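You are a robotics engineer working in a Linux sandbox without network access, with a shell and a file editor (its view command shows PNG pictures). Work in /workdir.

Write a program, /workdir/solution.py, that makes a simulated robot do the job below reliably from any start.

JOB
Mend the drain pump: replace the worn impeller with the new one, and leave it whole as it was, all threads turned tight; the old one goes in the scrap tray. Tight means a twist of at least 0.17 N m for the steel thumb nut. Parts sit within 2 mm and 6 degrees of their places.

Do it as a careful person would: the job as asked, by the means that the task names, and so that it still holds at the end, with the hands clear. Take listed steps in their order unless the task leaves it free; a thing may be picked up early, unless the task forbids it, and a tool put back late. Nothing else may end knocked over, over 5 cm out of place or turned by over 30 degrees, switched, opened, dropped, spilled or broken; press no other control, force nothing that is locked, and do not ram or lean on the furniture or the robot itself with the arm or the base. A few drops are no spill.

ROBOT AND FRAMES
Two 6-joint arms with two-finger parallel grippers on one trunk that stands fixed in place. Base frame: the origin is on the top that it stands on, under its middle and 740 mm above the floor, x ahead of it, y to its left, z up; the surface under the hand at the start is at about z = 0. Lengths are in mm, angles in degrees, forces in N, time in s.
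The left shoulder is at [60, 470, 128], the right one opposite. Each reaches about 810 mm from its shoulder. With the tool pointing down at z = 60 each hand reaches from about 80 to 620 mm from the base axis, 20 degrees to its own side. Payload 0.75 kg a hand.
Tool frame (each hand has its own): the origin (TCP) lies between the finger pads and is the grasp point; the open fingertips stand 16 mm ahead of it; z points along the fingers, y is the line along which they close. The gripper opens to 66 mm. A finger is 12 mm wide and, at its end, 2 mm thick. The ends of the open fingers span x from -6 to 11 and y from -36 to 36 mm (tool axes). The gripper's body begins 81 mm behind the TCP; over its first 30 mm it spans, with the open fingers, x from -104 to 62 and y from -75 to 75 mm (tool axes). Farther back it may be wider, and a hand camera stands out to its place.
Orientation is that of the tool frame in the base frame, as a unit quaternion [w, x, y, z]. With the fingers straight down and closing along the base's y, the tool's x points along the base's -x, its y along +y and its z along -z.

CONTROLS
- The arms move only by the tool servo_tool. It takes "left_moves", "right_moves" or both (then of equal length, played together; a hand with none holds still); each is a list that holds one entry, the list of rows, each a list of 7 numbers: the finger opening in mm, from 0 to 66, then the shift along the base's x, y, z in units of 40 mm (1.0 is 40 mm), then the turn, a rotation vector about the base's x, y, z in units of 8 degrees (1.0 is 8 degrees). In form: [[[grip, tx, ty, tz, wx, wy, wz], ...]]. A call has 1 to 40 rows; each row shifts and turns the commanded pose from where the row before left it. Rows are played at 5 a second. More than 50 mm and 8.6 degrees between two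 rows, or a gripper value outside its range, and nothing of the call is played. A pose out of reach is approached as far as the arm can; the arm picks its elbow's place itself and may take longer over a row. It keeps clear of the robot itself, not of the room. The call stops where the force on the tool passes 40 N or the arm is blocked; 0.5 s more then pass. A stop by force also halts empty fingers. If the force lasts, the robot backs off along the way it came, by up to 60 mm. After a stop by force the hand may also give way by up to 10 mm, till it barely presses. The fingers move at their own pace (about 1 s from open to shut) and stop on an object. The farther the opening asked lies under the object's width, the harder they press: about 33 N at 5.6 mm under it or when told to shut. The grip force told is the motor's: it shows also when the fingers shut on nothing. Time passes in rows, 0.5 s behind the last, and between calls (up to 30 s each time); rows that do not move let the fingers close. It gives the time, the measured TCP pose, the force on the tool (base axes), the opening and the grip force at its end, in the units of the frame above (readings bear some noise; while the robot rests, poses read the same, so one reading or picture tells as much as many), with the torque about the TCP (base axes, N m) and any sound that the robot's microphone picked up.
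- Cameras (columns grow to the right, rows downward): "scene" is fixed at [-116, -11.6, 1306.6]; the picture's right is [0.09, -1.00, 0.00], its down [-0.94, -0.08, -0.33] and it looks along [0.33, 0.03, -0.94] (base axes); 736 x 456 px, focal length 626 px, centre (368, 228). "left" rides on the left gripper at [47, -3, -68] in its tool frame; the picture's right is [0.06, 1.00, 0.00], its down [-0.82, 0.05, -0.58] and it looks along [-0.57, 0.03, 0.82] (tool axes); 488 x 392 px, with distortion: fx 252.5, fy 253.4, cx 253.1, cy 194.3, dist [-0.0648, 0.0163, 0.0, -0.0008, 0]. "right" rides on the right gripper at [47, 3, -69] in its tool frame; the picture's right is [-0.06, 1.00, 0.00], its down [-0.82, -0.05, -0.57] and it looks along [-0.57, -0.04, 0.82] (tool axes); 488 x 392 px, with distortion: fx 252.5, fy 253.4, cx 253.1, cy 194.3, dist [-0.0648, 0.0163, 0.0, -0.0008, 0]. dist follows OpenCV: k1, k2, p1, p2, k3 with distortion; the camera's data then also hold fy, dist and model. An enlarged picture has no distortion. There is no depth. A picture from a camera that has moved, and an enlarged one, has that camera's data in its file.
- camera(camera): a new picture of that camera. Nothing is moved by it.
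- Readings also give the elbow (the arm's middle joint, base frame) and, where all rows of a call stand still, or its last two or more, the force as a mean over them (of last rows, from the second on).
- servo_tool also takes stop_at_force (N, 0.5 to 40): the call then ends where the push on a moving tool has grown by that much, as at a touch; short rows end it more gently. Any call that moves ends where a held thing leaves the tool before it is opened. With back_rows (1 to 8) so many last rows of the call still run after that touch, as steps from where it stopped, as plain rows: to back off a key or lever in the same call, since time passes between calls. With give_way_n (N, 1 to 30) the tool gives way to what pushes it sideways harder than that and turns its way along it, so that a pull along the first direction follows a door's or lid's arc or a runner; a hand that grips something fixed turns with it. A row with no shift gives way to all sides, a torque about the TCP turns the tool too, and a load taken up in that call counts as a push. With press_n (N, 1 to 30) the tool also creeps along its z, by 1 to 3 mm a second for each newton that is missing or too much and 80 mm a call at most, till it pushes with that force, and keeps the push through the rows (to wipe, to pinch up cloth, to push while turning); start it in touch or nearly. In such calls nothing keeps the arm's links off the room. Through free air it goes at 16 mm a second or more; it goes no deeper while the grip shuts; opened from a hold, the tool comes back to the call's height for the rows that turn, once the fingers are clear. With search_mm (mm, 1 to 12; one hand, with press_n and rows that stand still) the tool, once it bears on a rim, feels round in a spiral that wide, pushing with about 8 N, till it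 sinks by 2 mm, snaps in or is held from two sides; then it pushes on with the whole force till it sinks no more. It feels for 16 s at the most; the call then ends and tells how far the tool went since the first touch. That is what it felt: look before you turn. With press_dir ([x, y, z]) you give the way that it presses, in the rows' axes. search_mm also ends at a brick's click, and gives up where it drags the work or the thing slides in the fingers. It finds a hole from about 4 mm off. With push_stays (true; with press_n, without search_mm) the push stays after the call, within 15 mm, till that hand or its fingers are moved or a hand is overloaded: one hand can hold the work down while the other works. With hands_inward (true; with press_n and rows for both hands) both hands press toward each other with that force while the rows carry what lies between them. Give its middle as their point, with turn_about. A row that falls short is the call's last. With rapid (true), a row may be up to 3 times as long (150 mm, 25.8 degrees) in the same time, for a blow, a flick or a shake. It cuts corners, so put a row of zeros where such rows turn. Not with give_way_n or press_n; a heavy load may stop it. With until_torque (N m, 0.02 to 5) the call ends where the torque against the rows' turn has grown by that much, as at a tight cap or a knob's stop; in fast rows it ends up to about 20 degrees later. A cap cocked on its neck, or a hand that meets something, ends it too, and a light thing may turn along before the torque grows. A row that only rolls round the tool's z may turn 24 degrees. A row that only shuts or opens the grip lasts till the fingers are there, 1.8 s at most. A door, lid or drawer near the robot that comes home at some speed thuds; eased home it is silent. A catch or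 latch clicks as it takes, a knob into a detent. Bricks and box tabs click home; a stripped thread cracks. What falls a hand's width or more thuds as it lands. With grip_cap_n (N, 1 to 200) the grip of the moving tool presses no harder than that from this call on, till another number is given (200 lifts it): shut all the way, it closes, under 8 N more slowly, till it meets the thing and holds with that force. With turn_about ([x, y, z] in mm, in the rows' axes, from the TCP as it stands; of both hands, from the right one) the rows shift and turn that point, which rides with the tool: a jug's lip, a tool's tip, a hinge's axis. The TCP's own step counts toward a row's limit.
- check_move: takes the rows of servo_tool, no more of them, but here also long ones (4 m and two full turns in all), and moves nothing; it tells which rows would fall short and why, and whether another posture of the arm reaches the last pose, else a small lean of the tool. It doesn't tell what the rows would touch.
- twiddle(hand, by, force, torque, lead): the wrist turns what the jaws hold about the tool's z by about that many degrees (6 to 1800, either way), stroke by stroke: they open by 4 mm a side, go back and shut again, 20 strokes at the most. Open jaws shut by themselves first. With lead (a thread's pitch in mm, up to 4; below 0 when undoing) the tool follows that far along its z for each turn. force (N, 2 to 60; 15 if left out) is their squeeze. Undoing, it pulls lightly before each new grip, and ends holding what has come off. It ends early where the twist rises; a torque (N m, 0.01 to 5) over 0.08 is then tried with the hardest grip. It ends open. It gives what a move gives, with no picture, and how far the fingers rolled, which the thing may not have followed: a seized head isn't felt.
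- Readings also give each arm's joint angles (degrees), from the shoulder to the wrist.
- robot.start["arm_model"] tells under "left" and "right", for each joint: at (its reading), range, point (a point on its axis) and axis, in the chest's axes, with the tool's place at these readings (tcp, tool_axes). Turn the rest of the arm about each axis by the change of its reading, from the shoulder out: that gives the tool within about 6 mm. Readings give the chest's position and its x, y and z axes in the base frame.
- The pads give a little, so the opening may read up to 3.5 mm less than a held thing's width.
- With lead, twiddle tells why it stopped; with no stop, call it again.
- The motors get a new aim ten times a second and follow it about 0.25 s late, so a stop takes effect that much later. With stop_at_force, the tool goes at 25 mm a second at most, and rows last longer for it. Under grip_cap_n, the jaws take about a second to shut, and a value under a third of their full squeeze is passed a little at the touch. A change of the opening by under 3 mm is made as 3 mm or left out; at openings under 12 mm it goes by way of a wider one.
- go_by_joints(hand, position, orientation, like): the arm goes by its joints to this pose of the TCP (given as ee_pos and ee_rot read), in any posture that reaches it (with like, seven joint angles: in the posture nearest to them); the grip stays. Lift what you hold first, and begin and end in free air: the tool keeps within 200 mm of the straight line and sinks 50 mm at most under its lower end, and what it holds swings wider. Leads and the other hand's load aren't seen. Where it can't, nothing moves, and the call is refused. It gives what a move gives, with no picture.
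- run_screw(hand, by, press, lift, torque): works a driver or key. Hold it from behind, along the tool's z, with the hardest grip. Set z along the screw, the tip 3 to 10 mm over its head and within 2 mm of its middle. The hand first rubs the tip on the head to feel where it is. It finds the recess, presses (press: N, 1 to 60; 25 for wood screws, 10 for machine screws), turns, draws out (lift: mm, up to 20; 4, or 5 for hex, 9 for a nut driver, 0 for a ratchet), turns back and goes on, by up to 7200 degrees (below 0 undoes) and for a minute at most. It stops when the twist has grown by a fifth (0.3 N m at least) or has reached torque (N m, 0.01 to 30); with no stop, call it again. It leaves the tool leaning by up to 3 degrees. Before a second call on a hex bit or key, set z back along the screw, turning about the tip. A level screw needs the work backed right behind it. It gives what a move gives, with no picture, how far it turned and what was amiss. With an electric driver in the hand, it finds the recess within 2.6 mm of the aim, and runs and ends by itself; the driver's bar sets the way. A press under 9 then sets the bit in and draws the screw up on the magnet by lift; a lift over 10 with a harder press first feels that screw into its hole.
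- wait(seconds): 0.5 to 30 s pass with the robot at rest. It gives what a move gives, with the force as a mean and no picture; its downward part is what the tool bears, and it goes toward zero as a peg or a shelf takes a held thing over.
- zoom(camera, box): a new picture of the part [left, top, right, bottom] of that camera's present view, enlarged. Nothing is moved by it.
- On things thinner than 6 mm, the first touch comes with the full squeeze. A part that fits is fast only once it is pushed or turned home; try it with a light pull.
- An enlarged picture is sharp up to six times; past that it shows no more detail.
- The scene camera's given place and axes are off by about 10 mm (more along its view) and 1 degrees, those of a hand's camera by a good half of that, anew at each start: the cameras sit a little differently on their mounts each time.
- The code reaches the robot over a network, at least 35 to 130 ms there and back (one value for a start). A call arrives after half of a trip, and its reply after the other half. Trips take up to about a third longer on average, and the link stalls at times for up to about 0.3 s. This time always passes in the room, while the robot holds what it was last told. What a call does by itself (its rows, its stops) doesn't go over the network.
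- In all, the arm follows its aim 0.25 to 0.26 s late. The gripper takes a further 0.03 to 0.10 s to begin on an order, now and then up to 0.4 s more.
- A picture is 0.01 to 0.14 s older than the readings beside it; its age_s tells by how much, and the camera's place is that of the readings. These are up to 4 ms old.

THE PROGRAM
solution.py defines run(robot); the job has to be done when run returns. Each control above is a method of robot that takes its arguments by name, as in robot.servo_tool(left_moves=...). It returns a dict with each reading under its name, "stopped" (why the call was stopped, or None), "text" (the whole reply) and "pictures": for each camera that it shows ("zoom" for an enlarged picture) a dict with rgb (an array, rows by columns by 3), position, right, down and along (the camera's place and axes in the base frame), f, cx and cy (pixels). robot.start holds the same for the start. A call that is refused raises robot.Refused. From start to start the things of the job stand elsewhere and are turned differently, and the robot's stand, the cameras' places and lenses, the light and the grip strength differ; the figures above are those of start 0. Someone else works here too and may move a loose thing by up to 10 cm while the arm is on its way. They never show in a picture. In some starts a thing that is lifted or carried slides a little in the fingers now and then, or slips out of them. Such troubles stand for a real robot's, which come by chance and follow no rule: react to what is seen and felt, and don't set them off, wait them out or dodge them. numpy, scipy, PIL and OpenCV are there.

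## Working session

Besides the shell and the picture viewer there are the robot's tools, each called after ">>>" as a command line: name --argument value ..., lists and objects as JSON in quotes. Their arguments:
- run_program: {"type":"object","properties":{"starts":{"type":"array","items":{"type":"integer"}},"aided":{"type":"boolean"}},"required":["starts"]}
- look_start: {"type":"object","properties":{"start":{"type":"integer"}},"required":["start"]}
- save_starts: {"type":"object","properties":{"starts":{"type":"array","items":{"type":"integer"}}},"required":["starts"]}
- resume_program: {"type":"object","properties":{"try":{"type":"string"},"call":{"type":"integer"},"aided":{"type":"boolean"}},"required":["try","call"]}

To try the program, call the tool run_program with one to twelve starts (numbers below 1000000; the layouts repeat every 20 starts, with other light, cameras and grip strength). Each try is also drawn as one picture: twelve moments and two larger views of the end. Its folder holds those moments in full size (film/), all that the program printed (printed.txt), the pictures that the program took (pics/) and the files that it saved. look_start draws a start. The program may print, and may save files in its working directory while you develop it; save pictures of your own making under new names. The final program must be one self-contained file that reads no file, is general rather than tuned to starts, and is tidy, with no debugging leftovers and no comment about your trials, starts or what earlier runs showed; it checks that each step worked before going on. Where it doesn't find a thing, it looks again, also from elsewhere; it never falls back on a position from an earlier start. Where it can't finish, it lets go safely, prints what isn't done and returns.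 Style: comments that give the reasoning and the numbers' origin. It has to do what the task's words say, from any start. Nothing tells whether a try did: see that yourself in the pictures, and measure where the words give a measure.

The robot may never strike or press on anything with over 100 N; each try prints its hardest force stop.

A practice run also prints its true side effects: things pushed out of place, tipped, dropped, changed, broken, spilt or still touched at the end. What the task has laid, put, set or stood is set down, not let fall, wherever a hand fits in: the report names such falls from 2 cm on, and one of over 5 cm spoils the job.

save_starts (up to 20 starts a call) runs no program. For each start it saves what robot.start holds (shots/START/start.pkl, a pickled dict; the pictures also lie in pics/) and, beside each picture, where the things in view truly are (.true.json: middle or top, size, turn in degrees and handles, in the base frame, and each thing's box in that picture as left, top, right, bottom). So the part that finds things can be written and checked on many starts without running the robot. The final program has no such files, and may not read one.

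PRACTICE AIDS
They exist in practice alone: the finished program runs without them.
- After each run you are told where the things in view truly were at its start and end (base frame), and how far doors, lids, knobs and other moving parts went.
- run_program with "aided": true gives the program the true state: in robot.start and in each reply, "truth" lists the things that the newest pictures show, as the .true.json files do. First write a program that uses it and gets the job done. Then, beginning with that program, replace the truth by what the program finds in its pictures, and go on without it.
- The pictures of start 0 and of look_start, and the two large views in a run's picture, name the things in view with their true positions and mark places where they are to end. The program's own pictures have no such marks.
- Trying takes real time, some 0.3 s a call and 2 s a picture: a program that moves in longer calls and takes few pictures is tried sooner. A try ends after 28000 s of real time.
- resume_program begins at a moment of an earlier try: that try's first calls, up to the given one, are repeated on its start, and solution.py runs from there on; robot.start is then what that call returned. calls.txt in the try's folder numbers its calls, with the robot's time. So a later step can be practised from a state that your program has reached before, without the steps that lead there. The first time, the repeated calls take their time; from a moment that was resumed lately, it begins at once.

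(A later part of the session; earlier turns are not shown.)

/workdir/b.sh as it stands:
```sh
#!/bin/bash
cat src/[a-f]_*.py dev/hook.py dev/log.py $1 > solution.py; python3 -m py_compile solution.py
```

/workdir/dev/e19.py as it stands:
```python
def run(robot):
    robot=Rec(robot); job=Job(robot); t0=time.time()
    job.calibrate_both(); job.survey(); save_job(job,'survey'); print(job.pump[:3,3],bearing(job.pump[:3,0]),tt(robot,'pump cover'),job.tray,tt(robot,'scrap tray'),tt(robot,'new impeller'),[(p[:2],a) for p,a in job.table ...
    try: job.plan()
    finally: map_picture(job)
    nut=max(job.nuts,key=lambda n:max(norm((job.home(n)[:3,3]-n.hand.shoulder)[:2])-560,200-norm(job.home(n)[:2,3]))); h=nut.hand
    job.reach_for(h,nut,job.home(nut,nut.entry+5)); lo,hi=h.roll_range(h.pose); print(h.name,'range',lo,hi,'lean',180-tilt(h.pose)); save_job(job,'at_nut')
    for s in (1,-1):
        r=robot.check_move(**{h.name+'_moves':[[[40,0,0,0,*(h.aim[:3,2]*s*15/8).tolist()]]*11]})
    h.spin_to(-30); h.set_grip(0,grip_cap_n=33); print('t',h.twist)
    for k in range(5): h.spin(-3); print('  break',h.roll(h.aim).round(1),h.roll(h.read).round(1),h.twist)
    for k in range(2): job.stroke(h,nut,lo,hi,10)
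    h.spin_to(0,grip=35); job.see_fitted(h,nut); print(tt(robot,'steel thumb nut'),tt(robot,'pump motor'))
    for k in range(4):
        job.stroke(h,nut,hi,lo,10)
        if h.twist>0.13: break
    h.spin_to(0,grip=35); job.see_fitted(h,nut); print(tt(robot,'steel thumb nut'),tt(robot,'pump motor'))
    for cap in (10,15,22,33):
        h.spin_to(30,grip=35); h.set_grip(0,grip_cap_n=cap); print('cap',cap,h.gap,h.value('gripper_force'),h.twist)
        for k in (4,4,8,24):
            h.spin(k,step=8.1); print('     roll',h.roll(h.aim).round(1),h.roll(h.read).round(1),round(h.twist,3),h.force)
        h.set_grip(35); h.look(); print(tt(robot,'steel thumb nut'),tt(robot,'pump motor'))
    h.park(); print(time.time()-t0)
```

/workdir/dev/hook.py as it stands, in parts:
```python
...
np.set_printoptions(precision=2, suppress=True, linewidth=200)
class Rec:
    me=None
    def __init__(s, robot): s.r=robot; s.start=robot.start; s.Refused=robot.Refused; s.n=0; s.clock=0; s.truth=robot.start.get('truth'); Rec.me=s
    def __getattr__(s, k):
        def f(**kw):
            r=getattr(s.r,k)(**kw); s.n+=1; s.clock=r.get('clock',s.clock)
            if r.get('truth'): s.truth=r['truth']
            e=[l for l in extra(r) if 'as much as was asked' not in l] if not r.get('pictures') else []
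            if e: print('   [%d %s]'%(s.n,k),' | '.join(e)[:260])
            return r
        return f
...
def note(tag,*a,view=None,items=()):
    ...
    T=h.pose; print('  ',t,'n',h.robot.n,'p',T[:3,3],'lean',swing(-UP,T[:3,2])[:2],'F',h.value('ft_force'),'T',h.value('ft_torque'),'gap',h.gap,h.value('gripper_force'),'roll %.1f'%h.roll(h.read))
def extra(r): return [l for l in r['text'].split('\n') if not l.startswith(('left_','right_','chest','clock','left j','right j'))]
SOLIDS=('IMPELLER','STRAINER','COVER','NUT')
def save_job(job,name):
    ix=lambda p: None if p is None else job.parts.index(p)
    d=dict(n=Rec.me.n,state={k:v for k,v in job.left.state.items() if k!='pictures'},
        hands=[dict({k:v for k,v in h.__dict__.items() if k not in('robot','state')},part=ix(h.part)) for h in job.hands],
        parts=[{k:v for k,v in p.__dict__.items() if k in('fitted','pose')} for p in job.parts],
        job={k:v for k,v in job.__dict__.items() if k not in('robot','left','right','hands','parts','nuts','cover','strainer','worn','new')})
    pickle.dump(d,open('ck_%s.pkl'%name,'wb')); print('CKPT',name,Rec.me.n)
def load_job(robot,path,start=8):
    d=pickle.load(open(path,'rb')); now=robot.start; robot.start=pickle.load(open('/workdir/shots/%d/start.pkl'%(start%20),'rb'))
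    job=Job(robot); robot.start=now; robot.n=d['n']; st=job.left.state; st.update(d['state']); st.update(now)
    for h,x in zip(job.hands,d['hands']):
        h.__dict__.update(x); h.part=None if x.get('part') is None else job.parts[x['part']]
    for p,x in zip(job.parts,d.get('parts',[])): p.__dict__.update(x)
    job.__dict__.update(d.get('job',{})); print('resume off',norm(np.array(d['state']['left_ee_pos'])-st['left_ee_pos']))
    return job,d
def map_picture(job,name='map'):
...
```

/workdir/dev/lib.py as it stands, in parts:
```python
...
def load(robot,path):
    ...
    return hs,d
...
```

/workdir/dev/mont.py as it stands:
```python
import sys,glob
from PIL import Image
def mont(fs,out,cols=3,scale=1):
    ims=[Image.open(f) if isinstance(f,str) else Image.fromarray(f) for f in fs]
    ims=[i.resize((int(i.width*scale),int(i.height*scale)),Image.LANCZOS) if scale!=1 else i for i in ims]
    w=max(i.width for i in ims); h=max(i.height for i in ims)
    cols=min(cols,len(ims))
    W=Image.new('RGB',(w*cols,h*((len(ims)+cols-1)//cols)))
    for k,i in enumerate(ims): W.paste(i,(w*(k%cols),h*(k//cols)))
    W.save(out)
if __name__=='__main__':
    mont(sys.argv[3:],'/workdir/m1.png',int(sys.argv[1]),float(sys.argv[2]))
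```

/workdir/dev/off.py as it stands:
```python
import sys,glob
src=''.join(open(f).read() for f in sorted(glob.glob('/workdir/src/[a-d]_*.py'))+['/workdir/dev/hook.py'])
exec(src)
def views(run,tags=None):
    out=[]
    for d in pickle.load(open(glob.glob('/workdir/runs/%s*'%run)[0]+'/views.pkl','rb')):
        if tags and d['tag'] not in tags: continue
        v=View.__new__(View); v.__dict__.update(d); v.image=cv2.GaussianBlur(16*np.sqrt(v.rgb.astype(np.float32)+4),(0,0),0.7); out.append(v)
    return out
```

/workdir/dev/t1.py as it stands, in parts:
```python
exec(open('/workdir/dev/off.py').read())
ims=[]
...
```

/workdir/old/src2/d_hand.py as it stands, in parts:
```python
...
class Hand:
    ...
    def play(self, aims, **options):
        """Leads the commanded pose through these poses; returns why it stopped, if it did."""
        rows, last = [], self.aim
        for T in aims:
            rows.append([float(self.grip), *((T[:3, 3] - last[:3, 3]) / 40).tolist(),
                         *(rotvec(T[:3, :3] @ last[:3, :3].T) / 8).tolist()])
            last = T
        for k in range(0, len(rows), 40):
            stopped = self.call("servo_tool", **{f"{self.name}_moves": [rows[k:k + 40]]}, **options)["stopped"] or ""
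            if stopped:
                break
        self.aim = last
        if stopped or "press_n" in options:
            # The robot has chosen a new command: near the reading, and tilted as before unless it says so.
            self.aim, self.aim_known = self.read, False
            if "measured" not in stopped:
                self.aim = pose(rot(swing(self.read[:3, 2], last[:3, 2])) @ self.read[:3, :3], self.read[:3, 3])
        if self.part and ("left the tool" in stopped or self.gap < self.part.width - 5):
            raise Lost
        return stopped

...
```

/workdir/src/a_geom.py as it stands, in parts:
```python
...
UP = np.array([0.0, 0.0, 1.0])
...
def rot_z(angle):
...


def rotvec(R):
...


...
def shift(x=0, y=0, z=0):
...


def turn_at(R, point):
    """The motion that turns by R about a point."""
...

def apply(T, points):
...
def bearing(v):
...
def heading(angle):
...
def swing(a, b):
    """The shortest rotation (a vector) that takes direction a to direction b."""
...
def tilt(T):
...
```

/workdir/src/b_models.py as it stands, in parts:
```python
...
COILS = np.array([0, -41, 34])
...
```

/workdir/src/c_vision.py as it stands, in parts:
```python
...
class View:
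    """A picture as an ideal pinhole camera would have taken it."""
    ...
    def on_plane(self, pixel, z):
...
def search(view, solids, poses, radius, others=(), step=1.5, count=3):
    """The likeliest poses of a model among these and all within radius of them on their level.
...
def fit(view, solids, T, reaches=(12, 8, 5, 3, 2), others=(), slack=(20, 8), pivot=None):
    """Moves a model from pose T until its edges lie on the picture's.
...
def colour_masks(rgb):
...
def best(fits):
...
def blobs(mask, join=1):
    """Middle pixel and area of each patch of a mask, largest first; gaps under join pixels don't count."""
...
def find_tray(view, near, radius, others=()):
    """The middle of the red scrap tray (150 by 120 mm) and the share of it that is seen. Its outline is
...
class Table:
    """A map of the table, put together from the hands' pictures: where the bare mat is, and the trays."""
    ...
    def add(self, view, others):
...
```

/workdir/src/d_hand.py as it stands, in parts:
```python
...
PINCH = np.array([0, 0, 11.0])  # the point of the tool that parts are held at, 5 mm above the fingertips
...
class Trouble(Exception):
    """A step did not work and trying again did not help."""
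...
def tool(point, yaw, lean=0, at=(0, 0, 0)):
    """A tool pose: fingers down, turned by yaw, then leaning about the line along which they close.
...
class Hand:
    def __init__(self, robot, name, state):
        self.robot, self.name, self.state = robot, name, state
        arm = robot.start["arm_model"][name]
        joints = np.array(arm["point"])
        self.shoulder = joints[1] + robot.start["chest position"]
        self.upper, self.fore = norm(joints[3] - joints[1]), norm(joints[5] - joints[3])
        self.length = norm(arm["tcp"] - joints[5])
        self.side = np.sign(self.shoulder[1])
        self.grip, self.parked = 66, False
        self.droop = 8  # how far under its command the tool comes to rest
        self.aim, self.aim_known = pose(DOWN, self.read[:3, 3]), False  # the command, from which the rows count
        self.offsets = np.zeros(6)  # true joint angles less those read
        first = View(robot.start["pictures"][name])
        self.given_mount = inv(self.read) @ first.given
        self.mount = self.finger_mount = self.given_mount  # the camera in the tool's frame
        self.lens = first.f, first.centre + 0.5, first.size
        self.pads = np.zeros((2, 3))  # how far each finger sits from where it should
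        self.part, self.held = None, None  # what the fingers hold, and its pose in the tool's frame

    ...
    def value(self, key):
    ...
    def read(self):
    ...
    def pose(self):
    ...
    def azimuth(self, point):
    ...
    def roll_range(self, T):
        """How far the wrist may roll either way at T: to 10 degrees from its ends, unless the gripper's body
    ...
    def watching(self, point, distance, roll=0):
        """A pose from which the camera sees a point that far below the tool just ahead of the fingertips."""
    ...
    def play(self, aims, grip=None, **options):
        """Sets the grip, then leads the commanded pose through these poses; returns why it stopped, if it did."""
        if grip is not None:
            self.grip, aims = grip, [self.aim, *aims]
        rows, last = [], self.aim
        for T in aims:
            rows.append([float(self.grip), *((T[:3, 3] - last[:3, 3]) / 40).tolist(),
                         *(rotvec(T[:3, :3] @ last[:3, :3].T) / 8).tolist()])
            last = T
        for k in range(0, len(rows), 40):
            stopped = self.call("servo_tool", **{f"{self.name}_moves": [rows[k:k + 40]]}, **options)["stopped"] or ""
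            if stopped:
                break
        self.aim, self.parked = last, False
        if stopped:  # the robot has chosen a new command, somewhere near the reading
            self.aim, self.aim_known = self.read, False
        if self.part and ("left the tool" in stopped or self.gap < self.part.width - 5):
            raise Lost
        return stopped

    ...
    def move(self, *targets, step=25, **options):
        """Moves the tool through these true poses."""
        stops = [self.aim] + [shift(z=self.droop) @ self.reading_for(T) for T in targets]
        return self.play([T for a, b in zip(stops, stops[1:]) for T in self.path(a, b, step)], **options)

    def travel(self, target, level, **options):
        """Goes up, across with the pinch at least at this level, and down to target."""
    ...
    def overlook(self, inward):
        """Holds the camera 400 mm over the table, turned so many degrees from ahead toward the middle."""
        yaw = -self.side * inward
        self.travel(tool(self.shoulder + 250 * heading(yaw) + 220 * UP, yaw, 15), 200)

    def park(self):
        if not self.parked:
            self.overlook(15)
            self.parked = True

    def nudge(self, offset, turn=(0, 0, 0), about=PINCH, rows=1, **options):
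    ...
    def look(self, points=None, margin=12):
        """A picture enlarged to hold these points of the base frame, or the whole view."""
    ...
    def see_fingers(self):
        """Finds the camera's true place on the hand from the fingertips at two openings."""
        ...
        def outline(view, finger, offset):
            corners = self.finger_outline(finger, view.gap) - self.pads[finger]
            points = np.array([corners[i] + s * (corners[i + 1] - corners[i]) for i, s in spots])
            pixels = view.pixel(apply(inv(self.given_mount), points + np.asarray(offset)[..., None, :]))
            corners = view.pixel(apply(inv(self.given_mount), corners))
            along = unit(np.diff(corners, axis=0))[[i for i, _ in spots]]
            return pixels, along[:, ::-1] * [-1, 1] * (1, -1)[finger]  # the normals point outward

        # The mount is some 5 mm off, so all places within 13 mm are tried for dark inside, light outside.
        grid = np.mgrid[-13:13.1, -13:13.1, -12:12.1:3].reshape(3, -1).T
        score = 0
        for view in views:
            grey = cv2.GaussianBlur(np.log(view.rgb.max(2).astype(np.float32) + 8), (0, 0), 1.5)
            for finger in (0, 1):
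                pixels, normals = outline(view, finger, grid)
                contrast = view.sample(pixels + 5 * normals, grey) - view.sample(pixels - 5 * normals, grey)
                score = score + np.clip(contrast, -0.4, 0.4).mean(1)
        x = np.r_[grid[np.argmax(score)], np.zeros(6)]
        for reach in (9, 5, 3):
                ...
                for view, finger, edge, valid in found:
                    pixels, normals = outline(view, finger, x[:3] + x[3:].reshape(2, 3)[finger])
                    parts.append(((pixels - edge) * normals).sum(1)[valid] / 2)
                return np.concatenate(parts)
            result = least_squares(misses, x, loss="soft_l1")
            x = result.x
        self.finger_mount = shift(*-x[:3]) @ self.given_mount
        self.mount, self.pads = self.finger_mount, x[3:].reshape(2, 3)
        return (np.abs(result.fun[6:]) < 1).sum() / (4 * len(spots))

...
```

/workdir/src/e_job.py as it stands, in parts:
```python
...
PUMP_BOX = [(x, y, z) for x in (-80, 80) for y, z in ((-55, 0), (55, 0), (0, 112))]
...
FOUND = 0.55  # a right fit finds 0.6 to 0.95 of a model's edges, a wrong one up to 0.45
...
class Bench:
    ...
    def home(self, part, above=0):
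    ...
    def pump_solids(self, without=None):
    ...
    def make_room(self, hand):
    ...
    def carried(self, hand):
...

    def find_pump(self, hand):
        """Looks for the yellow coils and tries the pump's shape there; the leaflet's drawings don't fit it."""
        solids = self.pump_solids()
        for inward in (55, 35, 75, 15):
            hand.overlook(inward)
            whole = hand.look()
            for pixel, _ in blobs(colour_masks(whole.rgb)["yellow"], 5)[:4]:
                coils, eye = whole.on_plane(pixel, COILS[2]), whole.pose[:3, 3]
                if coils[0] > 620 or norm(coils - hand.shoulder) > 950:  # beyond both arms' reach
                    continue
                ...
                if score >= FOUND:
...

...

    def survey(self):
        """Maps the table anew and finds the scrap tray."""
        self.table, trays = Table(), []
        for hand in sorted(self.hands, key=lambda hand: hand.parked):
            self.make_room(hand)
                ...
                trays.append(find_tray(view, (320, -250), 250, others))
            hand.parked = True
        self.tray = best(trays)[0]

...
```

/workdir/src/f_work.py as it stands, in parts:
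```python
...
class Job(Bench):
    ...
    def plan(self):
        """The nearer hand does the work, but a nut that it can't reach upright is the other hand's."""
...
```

>>> run_program --starts '[13,14,15]' --aided true

```text
start 13: the program crashed; ended at 6 s after 4 calls; force stops 0; side effects: none; picture: runs/023_start13/film.png
truly, at the start (base frame, mm): pump motor middle [224.0, -141.0, 56.0], turned -61.0 degrees; new impeller middle [306.0, 217.0, 18.0], turned -90.0 degrees; lint strainer middle [221.0, -143.0, 95.0], turned -61.0 degrees; pump cover middle [221.0, -143.0, 113.0], turned -61.0 degrees; steel thumb nut middle [192.0, -90.0, 103.0], turned -61.0 degrees; steel thumb nut middle [250.0, -195.0, 103.0], turned -61.0 degrees; scrap tray top [272.0, -342.0, 4.0], turned -88.0 degrees; pump parts tray middle [297.0, 277.0, 8.0], turned -90.0 degrees; scrap tray middle [272.0, -342.0, 18.0], turned -88.0 degrees; pump leaflet middle [509.0, -129.0, 133.0], turned -75.0 degrees
truly, at the end (base frame, mm): pump motor middle [224.0, -141.0, 56.0], turned -61.0 degrees; new impeller middle [306.0, 217.0, 18.0], turned -90.0 degrees; pump cover middle [221.0, -143.0, 113.0], turned -61.0 degrees; steel thumb nut middle [192.0, -90.0, 103.0], turned -61.0 degrees; steel thumb nut middle [250.0, -195.0, 103.0], turned -61.0 degrees; scrap tray top [272.0, -342.0, 4.0], turned -88.0 degrees; scrap tray middle [272.0, -342.0, 18.0], turned -88.0 degrees; pump parts tray middle [297.0, 277.0, 8.0], turned -90.0 degrees; pump leaflet middle [509.0, -129.0, 133.0], turned -75.0 degrees
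Traceback (most recent call last):
  File "solution.py", line 1303, in run
    job.calibrate_both(); job.survey(); save_job(job,'survey'); print(job.pump[:3,3],bearing(job.pump[:3,0]),tt(robot,'pump cover'),job.tray,tt(robot,'scrap tray'),tt(robot,'new impeller'),[(p[:2],a) for p,a in job.table.things],time.time()-t0)
    ~~~~~~~~~~~~~~~~~~^^
  File "solution.py", line 907, in calibrate_both
    pumps = [self.calibrate(hand) for hand in self.hands]
             ~~~~~~~~~~~~~~^^^^^^
  File "solution.py", line 879, in calibrate
    share = hand.see_fingers()
  File "solution.py", line 724, in see_fingers
    self.set_grip(opening)
    ~~~~~~~~~~~~~^^^^^^^^^
  File "solution.py", line 689, in set_grip
    self.play([self.aim], opening, **options)
    ~~~~~~~~~^^^^^^^^^^^^^^^^^^^^^^^^^^^^^^^^
TypeError: _play2() takes 2 positional arguments but 3 were given

start 14: the program crashed; ended at 7 s after 4 calls; force stops 0; side effects: none; picture: runs/023_start14/film.png
truly, at the start (base frame, mm): pump motor middle [235.0, 12.0, 56.0], turned -157.0 degrees; new impeller middle [368.0, 311.0, 18.0], turned -81.0 degrees; lint strainer middle [234.0, 15.0, 95.0], turned -157.0 degrees; pump cover middle [234.0, 15.0, 113.0], turned -157.0 degrees; steel thumb nut middle [289.0, 39.0, 103.0], turned -157.0 degrees; steel thumb nut middle [179.0, -8.0, 103.0], turned -157.0 degrees; scrap tray top [417.0, -258.0, 4.0], turned -72.0 degrees; scrap tray middle [417.0, -258.0, 18.0], turned -72.0 degrees; pump leaflet middle [610.0, 50.0, 133.0], turned -90.0 degrees; pump parts tray middle [348.0, 368.0, 8.0], turned -81.0 degrees
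truly, at the end (base frame, mm): pump motor middle [235.0, 12.0, 56.0], turned -157.0 degrees; new impeller middle [368.0, 311.0, 18.0], turned -81.0 degrees; lint strainer middle [234.0, 15.0, 95.0], turned -157.0 degrees; pump cover middle [234.0, 15.0, 113.0], turned -157.0 degrees; steel thumb nut middle [289.0, 39.0, 103.0], turned -157.0 degrees; steel thumb nut middle [179.0, -8.0, 103.0], turned -157.0 degrees; scrap tray top [417.0, -258.0, 4.0], turned -72.0 degrees; pump parts tray middle [348.0, 368.0, 8.0], turned -81.0 degrees; scrap tray middle [417.0, -258.0, 18.0], turned -72.0 degrees
Traceback (most recent call last):
  File "solution.py", line 1303, in run
    job.calibrate_both(); job.survey(); save_job(job,'survey'); print(job.pump[:3,3],bearing(job.pump[:3,0]),tt(robot,'pump cover'),job.tray,tt(robot,'scrap tray'),tt(robot,'new impeller'),[(p[:2],a) for p,a in job.table.things],time.time()-t0)
    ~~~~~~~~~~~~~~~~~~^^
  File "solution.py", line 907, in calibrate_both
    pumps = [self.calibrate(hand) for hand in self.hands]
             ~~~~~~~~~~~~~~^^^^^^
  File "solution.py", line 879, in calibrate
    share = hand.see_fingers()
  File "solution.py", line 724, in see_fingers
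    self.set_grip(opening)
    ~~~~~~~~~~~~~^^^^^^^^^
  File "solution.py", line 689, in set_grip
    self.play([self.aim], opening, **options)
    ~~~~~~~~~^^^^^^^^^^^^^^^^^^^^^^^^^^^^^^^^
TypeError: _play2() takes 2 positional arguments but 3 were given

start 15: the program crashed; ended at 7 s after 4 calls; force stops 0; side effects: none; picture: runs/023_start15/film.png
truly, at the start (base frame, mm): pump motor middle [402.0, -40.0, 56.0], turned -118.0 degrees; new impeller middle [308.0, 298.0, 18.0], turned -98.0 degrees; lint strainer middle [399.0, -38.0, 95.0], turned -118.0 degrees; pump cover middle [399.0, -38.0, 113.0], turned -118.0 degrees; steel thumb nut middle [427.0, 15.0, 103.0], turned -118.0 degrees; steel thumb nut middle [371.0, -91.0, 103.0], turned -118.0 degrees; scrap tray top [367.0, -261.0, 4.0], turned -59.0 degrees; scrap tray middle [367.0, -261.0, 18.0], turned -59.0 degrees; pump leaflet middle [608.0, 30.0, 133.0], turned -89.0 degrees; pump parts tray middle [307.0, 359.0, 8.0], turned -98.0 degrees
truly, at the end (base frame, mm): pump motor middle [402.0, -40.0, 56.0], turned -118.0 degrees; new impeller middle [308.0, 298.0, 18.0], turned -98.0 degrees; lint strainer middle [399.0, -38.0, 95.0], turned -118.0 degrees; pump cover middle [399.0, -38.0, 113.0], turned -118.0 degrees; steel thumb nut middle [427.0, 15.0, 103.0], turned -118.0 degrees; steel thumb nut middle [371.0, -91.0, 103.0], turned -118.0 degrees; scrap tray top [367.0, -261.0, 4.0], turned -59.0 degrees; pump parts tray middle [307.0, 359.0, 8.0], turned -98.0 degrees; scrap tray middle [367.0, -261.0, 18.0], turned -59.0 degrees
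   [1 servo_tool] head pan, tilt: [-11.0, 61.2]
   [2 go_by_joints] head pan, tilt: [-11.0, 61.2]
   [3 servo_tool] head pan, tilt: [-11.0, 61.2]
   [4 go_by_joints] head pan, tilt: [-11.0, 61.2]
Traceback (most recent call last):
  File "solution.py", line 1303, in run
    job.calibrate_both(); job.survey(); save_job(job,'survey'); print(job.pump[:3,3],bearing(job.pump[:3,0]),tt(robot,'pump cover'),job.tray,tt(robot,'scrap tray'),tt(robot,'new impeller'),[(p[:2],a) for p,a in job.table.things],time.time()-t0)
    ~~~~~~~~~~~~~~~~~~^^
  File "solution.py", line 907, in calibrate_both
    pumps = [self.calibrate(hand) for hand in self.hands]
             ~~~~~~~~~~~~~~^^^^^^
  File "solution.py", line 879, in calibrate
    share = hand.see_fingers()
  File "solution.py", line 724, in see_fingers
    self.set_grip(opening)
    ~~~~~~~~~~~~~^^^^^^^^^
  File "solution.py", line 689, in set_grip
    self.play([self.aim], opening, **options)
    ~~~~~~~~~^^^^^^^^^^^^^^^^^^^^^^^^^^^^^^^^
TypeError: _play2() takes 2 positional arguments but 3 were given
```

```bash
cd /workdir; for d in runs/023*; do echo == $d; cut -c1-250 $d/printed.txt | head -24; done
```

```text
== runs/023_start13
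Traceback (most recent call last):
  File "solution.py", line 1303, in run
    job.calibrate_both(); job.survey(); save_job(job,'survey'); print(job.pump[:3,3],bearing(job.pump[:3,0]),tt(robot,'pump cover'),job.tray,tt(robot,'scrap tray'),tt(robot,'new impeller'),[(p[:2],a) for p,a in job.table.things],time.time()-t0)
    ~~~~~~~~~~~~~~~~~~^^
  File "solution.py", line 907, in calibrate_both
    pumps = [self.calibrate(hand) for hand in self.hands]
             ~~~~~~~~~~~~~~^^^^^^
  File "solution.py", line 879, in calibrate
    share = hand.see_fingers()
  File "solution.py", line 724, in see_fingers
    self.set_grip(opening)
    ~~~~~~~~~~~~~^^^^^^^^^
  File "solution.py", line 689, in set_grip
    self.play([self.aim], opening, **options)
    ~~~~~~~~~^^^^^^^^^^^^^^^^^^^^^^^^^^^^^^^^
TypeError: _play2() takes 2 positional arguments but 3 were given
== runs/023_start14
Traceback (most recent call last):
  File "solution.py", line 1303, in run
    job.calibrate_both(); job.survey(); save_job(job,'survey'); print(job.pump[:3,3],bearing(job.pump[:3,0]),tt(robot,'pump cover'),job.tray,tt(robot,'scrap tray'),tt(robot,'new impeller'),[(p[:2],a) for p,a in job.table.things],time.time()-t0)
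    ~~~~~~~~~~~~~~~~~~^^
  File "solution.py", line 907, in calibrate_both
    pumps = [self.calibrate(hand) for hand in self.hands]
             ~~~~~~~~~~~~~~^^^^^^
  File "solution.py", line 879, in calibrate
    share = hand.see_fingers()
  File "solution.py", line 724, in see_fingers
    self.set_grip(opening)
    ~~~~~~~~~~~~~^^^^^^^^^
  File "solution.py", line 689, in set_grip
    self.play([self.aim], opening, **options)
    ~~~~~~~~~^^^^^^^^^^^^^^^^^^^^^^^^^^^^^^^^
TypeError: _play2() takes 2 positional arguments but 3 were given
== runs/023_start15
   [1 servo_tool] head pan, tilt: [-11.0, 61.2]
   [2 go_by_joints] head pan, tilt: [-11.0, 61.2]
   [3 servo_tool] head pan, tilt: [-11.0, 61.2]
   [4 go_by_joints] head pan, tilt: [-11.0, 61.2]
Traceback (most recent call last):
  File "solution.py", line 1303, in run
    job.calibrate_both(); job.survey(); save_job(job,'survey'); print(job.pump[:3,3],bearing(job.pump[:3,0]),tt(robot,'pump cover'),job.tray,tt(robot,'scrap tray'),tt(robot,'new impeller'),[(p[:2],a) for p,a in job.table.things],time.time()-t0)
    ~~~~~~~~~~~~~~~~~~^^
  File "solution.py", line 907, in calibrate_both
    pumps = [self.calibrate(hand) for hand in self.hands]
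             ~~~~~~~~~~~~~~^^^^^^
  File "solution.py", line 879, in calibrate
    share = hand.see_fingers()
  File "solution.py", line 724, in see_fingers
    self.set_grip(opening)
    ~~~~~~~~~~~~~^^^^^^^^^
  File "solution.py", line 689, in set_grip
    self.play([self.aim], opening, **options)
    ~~~~~~~~~^^^^^^^^^^^^^^^^^^^^^^^^^^^^^^^^
TypeError: _play2() takes 2 positional arguments but 3 were given
```

```bash
cd /workdir && cat > dev/log.py <<'EOF'
def rel(job,h,tag):
    T=inv(job.home(h.part))@h.pose@h.held
    print('  ',h.robot.n,tag,T[:3,3],'tilt',swing(UP,T[:3,2])[:2],'yaw %.1f'%bearing(T[:3,0]),'F',h.value('ft_force'),'t',h.state['clock']); return T[2,3]
EOF
python3 - <<'EOF'
s=open('/workdir/dev/hook.py').read()
s=s.replace("class Rec:","import builtins\nsay=builtins.print\n_LOG=[]\ndef print(*a):\n    if not _LOG: _LOG.append(open('log.txt','w',buffering=1))\n    say(*a,file=_LOG[0])\nclass Rec:",1)
s=s.replace("'chest','clock',","'chest','clock','head pan',")
open('/workdir/dev/hook.py','w').write(s)
s=open('/workdir/dev/off.py').read()
open('/workdir/dev/off.py','w').write('''import sys,glob
exec(''.join(open(f).read() for f in sorted(glob.glob('/workdir/src/[a-f]_*.py'))+['/workdir/dev/hook.py']))
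print=say
def loadview(f):
    d=pickle.load(open(f,'rb')); v=View.__new__(View); v.__dict__.update(d); v.image=cv2.GaussianBlur(16*np.sqrt(v.rgb.astype(np.float32)+4),(0,0),0.7); return v
''')
EOF
./b.sh dev/e19.py
```

```text
(no output)
```

>>> run_program --starts '[13]' --aided true

```text
start 13: the program crashed; ended at 68 s after 42 calls; force stops 0; side effects: none; picture: runs/024_start13/film.png
truly, at the start (base frame, mm): pump motor middle [224.0, -141.0, 56.0], turned -61.0 degrees; new impeller middle [306.0, 217.0, 18.0], turned -90.0 degrees; lint strainer middle [221.0, -143.0, 95.0], turned -61.0 degrees; pump cover middle [221.0, -143.0, 113.0], turned -61.0 degrees; steel thumb nut middle [192.0, -90.0, 103.0], turned -61.0 degrees; steel thumb nut middle [250.0, -195.0, 103.0], turned -61.0 degrees; scrap tray top [272.0, -342.0, 4.0], turned -88.0 degrees; pump parts tray middle [297.0, 277.0, 8.0], turned -90.0 degrees; scrap tray middle [272.0, -342.0, 18.0], turned -88.0 degrees; pump leaflet middle [509.0, -129.0, 133.0], turned -75.0 degrees
truly, at the end (base frame, mm): pump motor middle [224.0, -141.0, 56.0], turned -61.0 degrees; new impeller middle [306.0, 217.0, 18.0], turned -90.0 degrees; lint strainer middle [221.0, -143.0, 95.0], turned -61.0 degrees; pump cover middle [221.0, -143.0, 113.0], turned -61.0 degrees; steel thumb nut middle [192.0, -90.0, 103.0], turned -61.0 degrees; steel thumb nut middle [250.0, -195.0, 103.0], turned -61.0 degrees; scrap tray top [272.0, -342.0, 4.0], turned -88.0 degrees; scrap tray middle [272.0, -342.0, 18.0], turned -88.0 degrees; pump parts tray middle [297.0, 277.0, 8.0], turned -90.0 degrees; pump leaflet middle [509.0, -129.0, 133.0], turned -75.0 degrees
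Traceback (most recent call last):
  File "solution.py", line 1299, in run
    job.calibrate_both(); job.survey(); save_job(job,'survey'); print(job.pump[:3,3],bearing(job.pump[:3,0]),tt(robot,'pump cover'),job.tray,tt(robot,'scrap tray'),tt(robot,'new impeller'),[(p[:2],a) for p,a in job.table.things],time.time()-t0)
                          ~~~~~~~~~~^^
  File "solution.py", line 932, in survey
    trays.append(find_tray(view, (320, -250), 250, others))
                 ~~~~~~~~~^^^^^^^^^^^^^^^^^^^^^^^^^^^^^^^^
  File "solution.py", line 394, in find_tray
    found.append((points[share >= share.max() - 0.005].mean(0) * [1, 1, 0], share.max()))
                  ~~~~~~^^^^^^^^^^^^^^^^^^^^^^^^^^^^^^
IndexError: boolean index did not match indexed array along axis 0; size of axis is 30976 but size of corresponding boolean axis is 176
```

```bash
cd /workdir; for d in runs/024*; do echo == $d; cut -c1-250 $d/log.txt | head -100; done
```

```text
== runs/024_start13
8 9 fingers 0.99 [  6.07   5.69 -16.03] [-0.23  0.06  0.01  0.23 -0.06 -0.01]
15 16 found 0.9 [ 135.81 -198.6    34.  ] [ 179.19 -168.71   20.57] -65.07 2.88
17 22 cal 0.89 [20.55  1.58  0.73] [-0.06 -0.   -0.19]
19 26 cal 0.86 [ 1.01  0.44 -0.14] [ 0.26 -0.32  0.18]
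21 31 cal 0.88 [ 0.17 -0.23 -0.54] [-0.15 -0.04  0.08]
23 35 cal 0.87 [0.25 0.05 0.42] [-0.09 -0.    0.05]
23 35 calibrated 0.18 [-0.    0.16  0.07  1.99  2.41 -3.48] [  6.22   5.08 -15.97] [ 216.98 -138.75    0.  ] -60.79
29 44 fingers 1.0 [-4.09  3.29 -4.17] [ 0.09  0.14 -0.17 -0.09 -0.14  0.17]
32 47 found 0.89 [ 180.74 -142.26   34.  ] [ 213.74 -118.74    9.74] -62.34 3.18
34 52 cal 0.88 [ 0.33 -0.16 -0.54] [-0.14 -0.22  0.13]
36 56 cal 0.86 [ 1.47 -0.61  0.24] [-0.34 -0.94  0.23]
38 62 cal 0.85 [-0.06 -0.05  0.1 ] [-0.22  0.23 -0.01]
40 65 cal 0.89 [-0.19  0.31 -0.03] [-0.08  0.06  0.06]
40 65 calibrated 0.23 [-0.   -0.06  0.14 -1.38  1.46 -1.05] [-5.02  4.21 -4.53] [ 216.88 -144.05    0.  ] -61.94
40 65 tie [-0.43  0.76] [-0.62  1.08  0.95 -0.43  0.05]
```

```bash
cd /workdir && python3 - <<'EOF'
s=open('src/c_vision.py').read()
s=s.replace("points[share >= share.max() - 0.005]","points[share.ravel() >= share.max() - 0.005]")
open('src/c_vision.py','w').write(s)
s=open('src/d_hand.py').read()
s=s.replace('''        # The mount is some 5 mm off, so all places within 13 mm are tried for dark inside, light outside.
        grid = np.mgrid[-13:13.1, -13:13.1, -12:12.1:3].reshape(3, -1).T
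''','''        # The mount is some 6 mm off, and more along the view: three times that is searched for the place
        # where the outlines are dark inside and light outside.
        grid = np.mgrid[-18:18.1:1.2, -18:18.1:1.2, -28:28.1:4].reshape(3, -1).T @ self.given_mount[:3, :3].T
''')
open('src/d_hand.py','w').write(s)
EOF
cat > dev/t2.py <<'EOF'
exec(open('/workdir/dev/off.py').read())
class R:
    start=pickle.load(open('/workdir/shots/13/start.pkl','rb'))
job=Job(R()); job.pump=pose(rot_z(-61),(221,-143,0)); job.table=Table(); t0=time.time()
for n in ('scene','left','right'):
    v=View(R.start['pictures'][n]); o=[(job.pump_solids(),job.pump)]
    job.table.add(v,o); print(find_tray(v,(320,-250),250,o),time.time()-t0)
job.tray=None
job.plan(); print(time.time()-t0,job.table.things); map_picture(job,'/workdir/m1')
h=job.right; print(h.roll_range(tool((178,0,107),h.azimuth(np.array([178,0,0])),at=PINCH)))
EOF
python3 dev/t2.py
```

```text
0  tray [ 262. -344.    0.] 0.91
(array([ 262., -344.,    0.]), np.float64(0.9111933395004626)) 0.4826831817626953
0  tray [ 320. -250.    0.] 0.0
(array([ 320., -250.,    0.]), np.float64(0.0)) 0.9560651779174805
0  tray [ 272. -324.    0.] 0.98
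(array([ 272., -324.,    0.]), np.float64(0.9777983348751156)) 1.4183592796325684Traceback (most recent call last):
  File "/workdir/dev/t2.py", line 9, in <module>
    job.plan(); print(time.time()-t0,job.table.things); map_picture(job,'/workdir/m1')
    ~~~~~~~~^^
  File "<string>", line 1046, in plan
  File "<string>", line 1037, in free_spot
Trouble: there is no free place for the new impeller
```

```bash
cd /workdir && ./b.sh dev/e19.py
```

```text
(no output)
```

>>> run_program --starts '[13,14,15]' --aided true

```text
start 13: the program crashed; ended at 79 s after 48 calls; force stops 0; side effects: none; picture: runs/025_start13/film.png
truly, at the start (base frame, mm): pump motor middle [224.0, -141.0, 56.0], turned -61.0 degrees; new impeller middle [306.0, 217.0, 18.0], turned -90.0 degrees; lint strainer middle [221.0, -143.0, 95.0], turned -61.0 degrees; pump cover middle [221.0, -143.0, 113.0], turned -61.0 degrees; steel thumb nut middle [192.0, -90.0, 103.0], turned -61.0 degrees; steel thumb nut middle [250.0, -195.0, 103.0], turned -61.0 degrees; scrap tray top [272.0, -342.0, 4.0], turned -88.0 degrees; pump parts tray middle [297.0, 277.0, 8.0], turned -90.0 degrees; scrap tray middle [272.0, -342.0, 18.0], turned -88.0 degrees; pump leaflet middle [509.0, -129.0, 133.0], turned -75.0 degrees
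truly, at the end (base frame, mm): pump motor middle [224.0, -141.0, 56.0], turned -61.0 degrees; new impeller middle [306.0, 217.0, 18.0], turned -90.0 degrees; lint strainer middle [221.0, -143.0, 95.0], turned -61.0 degrees; pump cover middle [221.0, -143.0, 113.0], turned -61.0 degrees; steel thumb nut middle [192.0, -90.0, 103.0], turned -61.0 degrees; steel thumb nut middle [250.0, -195.0, 103.0], turned -61.0 degrees; scrap tray top [272.0, -342.0, 4.0], turned -88.0 degrees; scrap tray middle [272.0, -342.0, 18.0], turned -88.0 degrees; pump parts tray middle [297.0, 277.0, 8.0], turned -90.0 degrees; pump leaflet middle [509.0, -129.0, 133.0], turned -75.0 degrees
Traceback (most recent call last):
  File "solution.py", line 1300, in run
    job.calibrate_both(); job.survey(); save_job(job,'survey'); print(job.pump[:3,3],bearing(job.pump[:3,0]),tt(robot,'pump cover'),job.tray,tt(robot,'scrap tray'),tt(robot,'new impeller'),[(p[:2],a) for p,a in job.table.things],time.time()-t0)
                                        ~~~~~~~~^^^^^^^^^^^^^^
  File "solution.py", line 1277, in save_job
    pickle.dump(d,open('ck_%s.pkl'%name,'wb')); print('CKPT',name,Rec.me.n)
    ~~~~~~~~~~~^^^^^^^^^^^^^^^^^^^^^^^^^^^^^^^
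_pickle.PicklingError: Can't pickle <class '<run_path>.Table'>: import of module '<run_path>' failed

start 14: the program crashed; ended at 75 s after 41 calls; force stops 0; side effects: none; picture: runs/025_start14/film.png
truly, at the start (base frame, mm): pump motor middle [235.0, 12.0, 56.0], turned -157.0 degrees; new impeller middle [368.0, 311.0, 18.0], turned -81.0 degrees; lint strainer middle [234.0, 15.0, 95.0], turned -157.0 degrees; pump cover middle [234.0, 15.0, 113.0], turned -157.0 degrees; steel thumb nut middle [289.0, 39.0, 103.0], turned -157.0 degrees; steel thumb nut middle [179.0, -8.0, 103.0], turned -157.0 degrees; scrap tray top [417.0, -258.0, 4.0], turned -72.0 degrees; scrap tray middle [417.0, -258.0, 18.0], turned -72.0 degrees; pump leaflet middle [610.0, 50.0, 133.0], turned -90.0 degrees; pump parts tray middle [348.0, 368.0, 8.0], turned -81.0 degrees
truly, at the end (base frame, mm): pump motor middle [235.0, 12.0, 56.0], turned -157.0 degrees; new impeller middle [368.0, 311.0, 18.0], turned -81.0 degrees; lint strainer middle [234.0, 15.0, 95.0], turned -157.0 degrees; pump cover middle [234.0, 15.0, 113.0], turned -157.0 degrees; steel thumb nut middle [289.0, 39.0, 103.0], turned -157.0 degrees; steel thumb nut middle [179.0, -8.0, 103.0], turned -157.0 degrees; scrap tray top [417.0, -258.0, 4.0], turned -72.0 degrees; pump parts tray middle [348.0, 368.0, 8.0], turned -81.0 degrees; scrap tray middle [417.0, -258.0, 18.0], turned -72.0 degrees
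Traceback (most recent call last):
  File "solution.py", line 1300, in run
    job.calibrate_both(); job.survey(); save_job(job,'survey'); print(job.pump[:3,3],bearing(job.pump[:3,0]),tt(robot,'pump cover'),job.tray,tt(robot,'scrap tray'),tt(robot,'new impeller'),[(p[:2],a) for p,a in job.table.things],time.time()-t0)
    ~~~~~~~~~~~~~~~~~~^^
  File "solution.py", line 908, in calibrate_both
    pumps = [self.calibrate(hand) for hand in self.hands]
             ~~~~~~~~~~~~~~^^^^^^
  File "solution.py", line 886, in calibrate
    view, T = self.find_pump(hand)
              ~~~~~~~~~~~~~~^^^^^^
  File "solution.py", line 873, in find_pump
    raise Trouble("the pump is not to be seen")
<run_path>.Trouble: the pump is not to be seen

start 15: the program crashed; ended at 77 s after 44 calls; force stops 0; side effects: none; picture: runs/025_start15/film.png
truly, at the start (base frame, mm): pump motor middle [402.0, -40.0, 56.0], turned -118.0 degrees; new impeller middle [308.0, 298.0, 18.0], turned -98.0 degrees; lint strainer middle [399.0, -38.0, 95.0], turned -118.0 degrees; pump cover middle [399.0, -38.0, 113.0], turned -118.0 degrees; steel thumb nut middle [427.0, 15.0, 103.0], turned -118.0 degrees; steel thumb nut middle [371.0, -91.0, 103.0], turned -118.0 degrees; scrap tray top [367.0, -261.0, 4.0], turned -59.0 degrees; scrap tray middle [367.0, -261.0, 18.0], turned -59.0 degrees; pump leaflet middle [608.0, 30.0, 133.0], turned -89.0 degrees; pump parts tray middle [307.0, 359.0, 8.0], turned -98.0 degrees
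truly, at the end (base frame, mm): pump motor middle [402.0, -40.0, 56.0], turned -118.0 degrees; new impeller middle [308.0, 298.0, 18.0], turned -98.0 degrees; lint strainer middle [399.0, -38.0, 95.0], turned -118.0 degrees; pump cover middle [399.0, -38.0, 113.0], turned -118.0 degrees; steel thumb nut middle [427.0, 15.0, 103.0], turned -118.0 degrees; steel thumb nut middle [371.0, -91.0, 103.0], turned -118.0 degrees; scrap tray top [367.0, -261.0, 4.0], turned -59.0 degrees; pump parts tray middle [307.0, 359.0, 8.0], turned -98.0 degrees; scrap tray middle [367.0, -261.0, 18.0], turned -59.0 degrees
Traceback (most recent call last):
  File "solution.py", line 1300, in run
    job.calibrate_both(); job.survey(); save_job(job,'survey'); print(job.pump[:3,3],bearing(job.pump[:3,0]),tt(robot,'pump cover'),job.tray,tt(robot,'scrap tray'),tt(robot,'new impeller'),[(p[:2],a) for p,a in job.table.things],time.time()-t0)
                                        ~~~~~~~~^^^^^^^^^^^^^^
  File "solution.py", line 1277, in save_job
    pickle.dump(d,open('ck_%s.pkl'%name,'wb')); print('CKPT',name,Rec.me.n)
    ~~~~~~~~~~~^^^^^^^^^^^^^^^^^^^^^^^^^^^^^^^
_pickle.PicklingError: Can't pickle <class '<run_path>.Table'>: import of module '<run_path>' failed
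```

```bash
cd /workdir; for d in runs/025*; do echo == $d; cut -c1-330 $d/log.txt | grep -v ' cal \| tray ' | head -100; done; python3 dev/mont.py 3 1 runs/025*/map.png
```

```text
== runs/025_start13
8 9 fingers 0.99 [  6.07   5.69 -16.03] [-0.23  0.06  0.01  0.23 -0.06 -0.01]
15 16 found 0.9 [ 136.2  -197.92   34.  ] [ 179.73 -168.29   19.89] -64.97 2.81
23 36 calibrated 0.21 [-0.    0.19  0.02  2.    2.47 -3.34] [  6.27   5.12 -15.97] [ 216.82 -138.87    0.  ] -60.92
29 45 fingers 1.0 [-4.09  3.29 -4.17] [ 0.09  0.14 -0.17 -0.09 -0.14  0.17]
32 48 found 0.9 [ 181.39 -143.09   34.  ] [ 213.93 -118.9     9.2 ] -62.41 3.14
40 66 calibrated 0.2 [-0.    0.01  0.09 -1.39  1.48 -0.99] [-4.99  4.25 -4.52] [ 217.08 -143.86    0.  ] -61.98
40 66 tie [-0.38  0.73] [-0.55  1.04  0.91 -0.4   0.07]
== runs/025_start14
8 10 fingers 1.0 [1.05 3.9  4.59] [-0.28  0.11  0.04  0.28 -0.11 -0.04]
11 13 found 0.89 [239.58  72.32  34.  ] [258.54  31.21  -6.24] -157.08 3.86
19 31 calibrated 0.29 [ 0.    0.03  0.05 -4.17  0.26 -0.51] [1.46 3.66 4.81] [221.66   8.08   0.  ] -158.25
25 40 fingers 1.0 [-2.02  3.44  1.09] [ 0.09  0.04  0.08 -0.09 -0.04 -0.08]
28 42 found 0.54 [ 519.71 -103.3    34.  ] [ 560.46 -128.09   22.73] -101.84 7.37
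29 42 found 0.41 [522.11 -73.56  34.  ] [ 518.33 -118.52   44.29] -109.89 4.13
30 42 found 0.44 [566.44  92.64  34.  ] [667.23 151.98 -56.22] -121.29 7.39
33 54 found 0.39 [532.36 -95.83  34.  ] [ 551.5  -104.29   32.49] -92.58 3.04
34 54 found 0.41 [534.29 -66.25  34.  ] [ 546.38 -108.56   46.27] -92.25 4.55
35 54 found 0.43 [578.91 110.24  34.  ] [560.68 106.78   5.08] 112.77 7.85
38 66 found 0.44 [ 508.79 -112.28   34.  ] [ 546.7  -102.48    7.53] -92.73 1.14
39 66 found 0.45 [510.32 -84.66  34.  ] [ 504.21 -113.55   45.13] -95.33 4.88
== runs/025_start15
8 11 fingers 0.99 [-5.    3.66  3.97] [-0.1   0.07 -0.12  0.1  -0.07  0.12]
11 13 found 0.93 [370.6  -36.33  34.  ] [401.47 -47.32  11.66] -115.46 2.54
19 33 calibrated 0.15 [ 0.   -0.01  0.09  2.24  0.85  2.43] [-5.54  4.54  3.7 ] [402.03 -32.27   0.  ] -117.23
25 42 fingers 0.98 [-3.06  0.07 -2.57] [ 0.22  0.1  -0.01 -0.22 -0.1   0.01]
28 44 found 0.9 [372.46 -31.75  34.  ] [413.55 -44.52  -0.45] -116.02 3.46
36 64 calibrated 0.14 [-0.   -0.14 -0.13  2.99  0.09  2.2 ] [-2.93 -0.14 -2.68] [391.91 -29.91   0.  ] -117.01
36 64 tie [-0.42 -0.76] [-0.61 -1.08 -0.06 -0.36 -0.16]Traceback (most recent call last):
  File "/workdir/dev/mont.py", line 12, in <module>
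    mont(sys.argv[3:],'/workdir/m1.png',int(sys.argv[1]),float(sys.argv[2]))
    ~~~~^^^^^^^^^^^^^^^^^^^^^^^^^^^^^^^^^^^^^^^^^^^^^^^^^^^^^^^^^^^^^^^^^^^^
  File "/workdir/dev/mont.py", line 4, in mont
    ims=[Image.open(f) if isinstance(f,str) else Image.fromarray(f) for f in fs]
         ~~~~~~~~~~^^^
    fp = builtins.open(filename, "rb")
FileNotFoundError: [Errno 2] No such file or directory: 'runs/025*/map.png'
```

```bash
cd /workdir && python3 - <<'EOF'
s=open('src/e_job.py').read()
a=s.index('    def find_pump(self'); b=s.index('    def survey(self')
s=s[:a]+'''    def find_pump(self, hand, inward):
        """Looks for the pump round its last place and at whatever is as yellow as its coils. Returns the
        picture and the pose, or None. The leaflet's drawings of it fit by up to 0.55, so 0.7 is asked."""
        def guesses():
            if self.pump is not None:
                yield self.pump[:3, 3] + 30 * UP, 110, [self.pump @ pose(rot_z(yaw)) for yaw in range(-30, 31, 6)]
            whole = hand.look()
            for pixel, _ in blobs(colour_masks(whole.rgb)["yellow"], 5)[:4]:
                coils, eye = whole.on_plane(pixel, COILS[2]), whole.pose[:3, 3]
                if min(norm(coils - other.shoulder) for other in self.hands) < 680:
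                    # Until it is calibrated, the camera's aim is up to 7 degrees off, and so the distance by 12 %.
                    yield coils, 15, [pose(rot_z(yaw), eye + k * (coils - eye)) @ shift(*-COILS)
                                      for k in (0.88, 1, 1.12) for yaw in range(0, 360, 6)]
        self.make_room(hand)
        hand.overlook(inward if self.pump is None else inward - 55 - hand.side * hand.azimuth(self.pump[:3, 3]))
        solids, others = self.pump_solids(), self.carried(hand)
        for middle, radius, poses in guesses():
            r = radius / 2 + 85
            view = hand.look(middle + [(x, y, z) for x in (-r, r) for y in (-r, r) for z in (-30, 70)], 4)
            T, score = best(fit(view, solids, T, (14, 10, 8, 6, 4, 3, 2), others, (40, 8), 60 * UP)
                            for T in search(view, solids, poses, radius, others, step=3, count=5))
            if T is not None: note("found", score, middle, T[:3, 3], bearing(T[:3, 0]), tilt(T), view=view, items=[(solids, T)])  # DBG
            if score >= 0.7:
                return view, T
        return None

    def calibrate(self, hand, view, T):
        """Learns the hand's errors from this and four closer sightings of the pump. Returns the pump's pose,
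        or None if they disagree."""
        solids, sightings = self.pump_solids(), [(view.read, inv(view.pose) @ T)]
        pump, misfit = hand.calibrate(sightings, T)
        further = max(0, 0.7 * (norm((pump[:3, 3] - hand.shoulder)[:2]) - 540))  # a leaning hand keeps off
        for distance, roll in ((140, 0), (100, -70), (100, 70), (90, 0)):
            hand.travel(hand.watching(apply(pump, 100 * UP), distance + further, roll), 0)
            view = hand.look(apply(pump, PUMP_BOX), 25)
            turned = [pump @ pose(rot_z(yaw)) for yaw in (-8, -4, 0, 4, 8)]
            T, score = best(fit(view, solids, T, (12, 8, 6, 4, 3, 2), (), (20, 8), 90 * UP)
                            for T in [pump] + search(view, solids, turned, 40, step=2, count=2))
            note("cal", score, apply(T, 100 * UP) - apply(pump, 100 * UP), rotvec(T[:3, :3] @ pump[:3, :3].T), view=view, items=[(solids, T)])  # DBG
            if score < FOUND:
                return None
            sightings.append((view.read, inv(view.pose) @ T))
            pump, misfit = hand.calibrate(sightings, pump)
        note("calibrated", misfit, hand.offsets, (hand.mount - hand.given_mount)[:3, 3], pump[:3, 3], bearing(pump[:3, 0]))  # DBG
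        return pump if misfit < 1.5 else None

    def calibrate_hands(self):
        for hand in self.hands:
            for inward in (15, 35, 55):  # another background helps where the fingers show badly
                hand.overlook(inward)
                if hand.see_fingers():
                    break
            else:
                raise Trouble(f"the {hand.name} camera does not show its fingers")
            hand.park()
        pumps = {}
        for inward in (55, 55, 35, 75):  # the coils may face away from the first hand
            for hand in self.hands:
                found = hand not in pumps and self.find_pump(hand, inward)
                pump = self.calibrate(hand, *found) if found else None
                if pump is not None:
                    self.pump = pumps[hand] = pump
        if len(pumps) < 2:
            raise Trouble("the pump is not to be seen")

        # One hand's sightings can't tell the error of its first joint, but the two hands have to agree.
        def turned(angles):
            return [turn_at(rot_z(a), hand.shoulder) @ pumps[hand] for a, hand in zip(angles, pumps)]

        def misses(angles):
            apart = inv(turned(angles)[0]) @ turned(angles)[1]
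            return np.r_[angles / 0.7, apart[:2, 3] / 2, bearing(apart[:3, 0]) / 0.7]
        angles = least_squares(misses, np.zeros(2)).x
        note("tie", angles, misses(angles))  # DBG
        if norm(misses(angles)) < 6:  # else the pump was moved between the two
            self.pump = turned(angles)[1]
            for hand, angle in zip(pumps, angles):
                hand.offsets[0] += angle

'''+s[b:]
open('src/e_job.py','w').write(s)
s=open('src/d_hand.py').read()
s=s.replace('''        return (np.abs(result.fun[6:]) < 1).sum() / (4 * len(spots))''','''        note("fingers", (np.abs(result.fun[6:]) < 1).sum() / (4 * len(spots)), -x[:3], x[3:], view=views[0])  # DBG
        return (np.abs(result.fun[6:]) < 1).sum() > 0.7 * 4 * len(spots)''')
s=s.replace('''        self.travel(tool(self.shoulder + 250 * heading(yaw) + 220 * UP, yaw, 15), 200)

    def park(self):
        if not self.parked:
            self.overlook(15)
            self.parked = True
''','''        if self.station != inward:
            self.travel(tool(self.shoulder + 250 * heading(yaw) + 220 * UP, yaw, 15), 200)
            self.station = inward

    def park(self):
        self.overlook(15)
''')
s=s.replace("self.grip, self.parked = 66, False","self.grip, self.station = 66, None")
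s=s.replace("        self.aim, self.parked = last, False\n","        self.aim = last\n")
s=s.replace('''        """Moves the tool through these true poses."""
''','''        """Moves the tool through these true poses."""
        self.station = None
''')
open('src/d_hand.py','w').write(s)
s=open('src/e_job.py').read()
s=s.replace("key=lambda hand: hand.parked)","key=lambda hand: hand.station == 15)").replace("            hand.parked = True\n","")
open('src/e_job.py','w').write(s)
s=open('dev/hook.py').read()
s=s.replace("'worn','new')})","'worn','new','table')},table=job.table and job.table.__dict__)").replace("if k in('fitted','pose')}","if k in('fitted','pose','rise','spot')}|{'hand':p.hand and p.hand.name}")
s=s.replace("p.__dict__.update(x)\n","p.__dict__.update(x); p.hand=x.get('hand') and getattr(job,x['hand'])\n    if d.get('table'): job.table=Table(); job.table.__dict__.update(d['table'])\n")
open('dev/hook.py','w').write(s)
EOF
sed -i 's/calibrate_both/calibrate_hands/' dev/e19.py; cat >> dev/hook.py <<'EOF'
def guarded(f):
    def run(robot):
        import traceback
        try: f(robot)
        except Exception: t=traceback.format_exc(); print(t); say('\n'.join(l[:160] for l in t.split('\n') if l.startswith('  File') or l[:1].isalpha() or l[:1]=='<')[-500:])
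    return run
EOF
sed -i 's/^def run(robot):/@guarded\ndef run(robot):/' dev/e19.py; ./b.sh dev/e19.py
```

```text
(no output)
```

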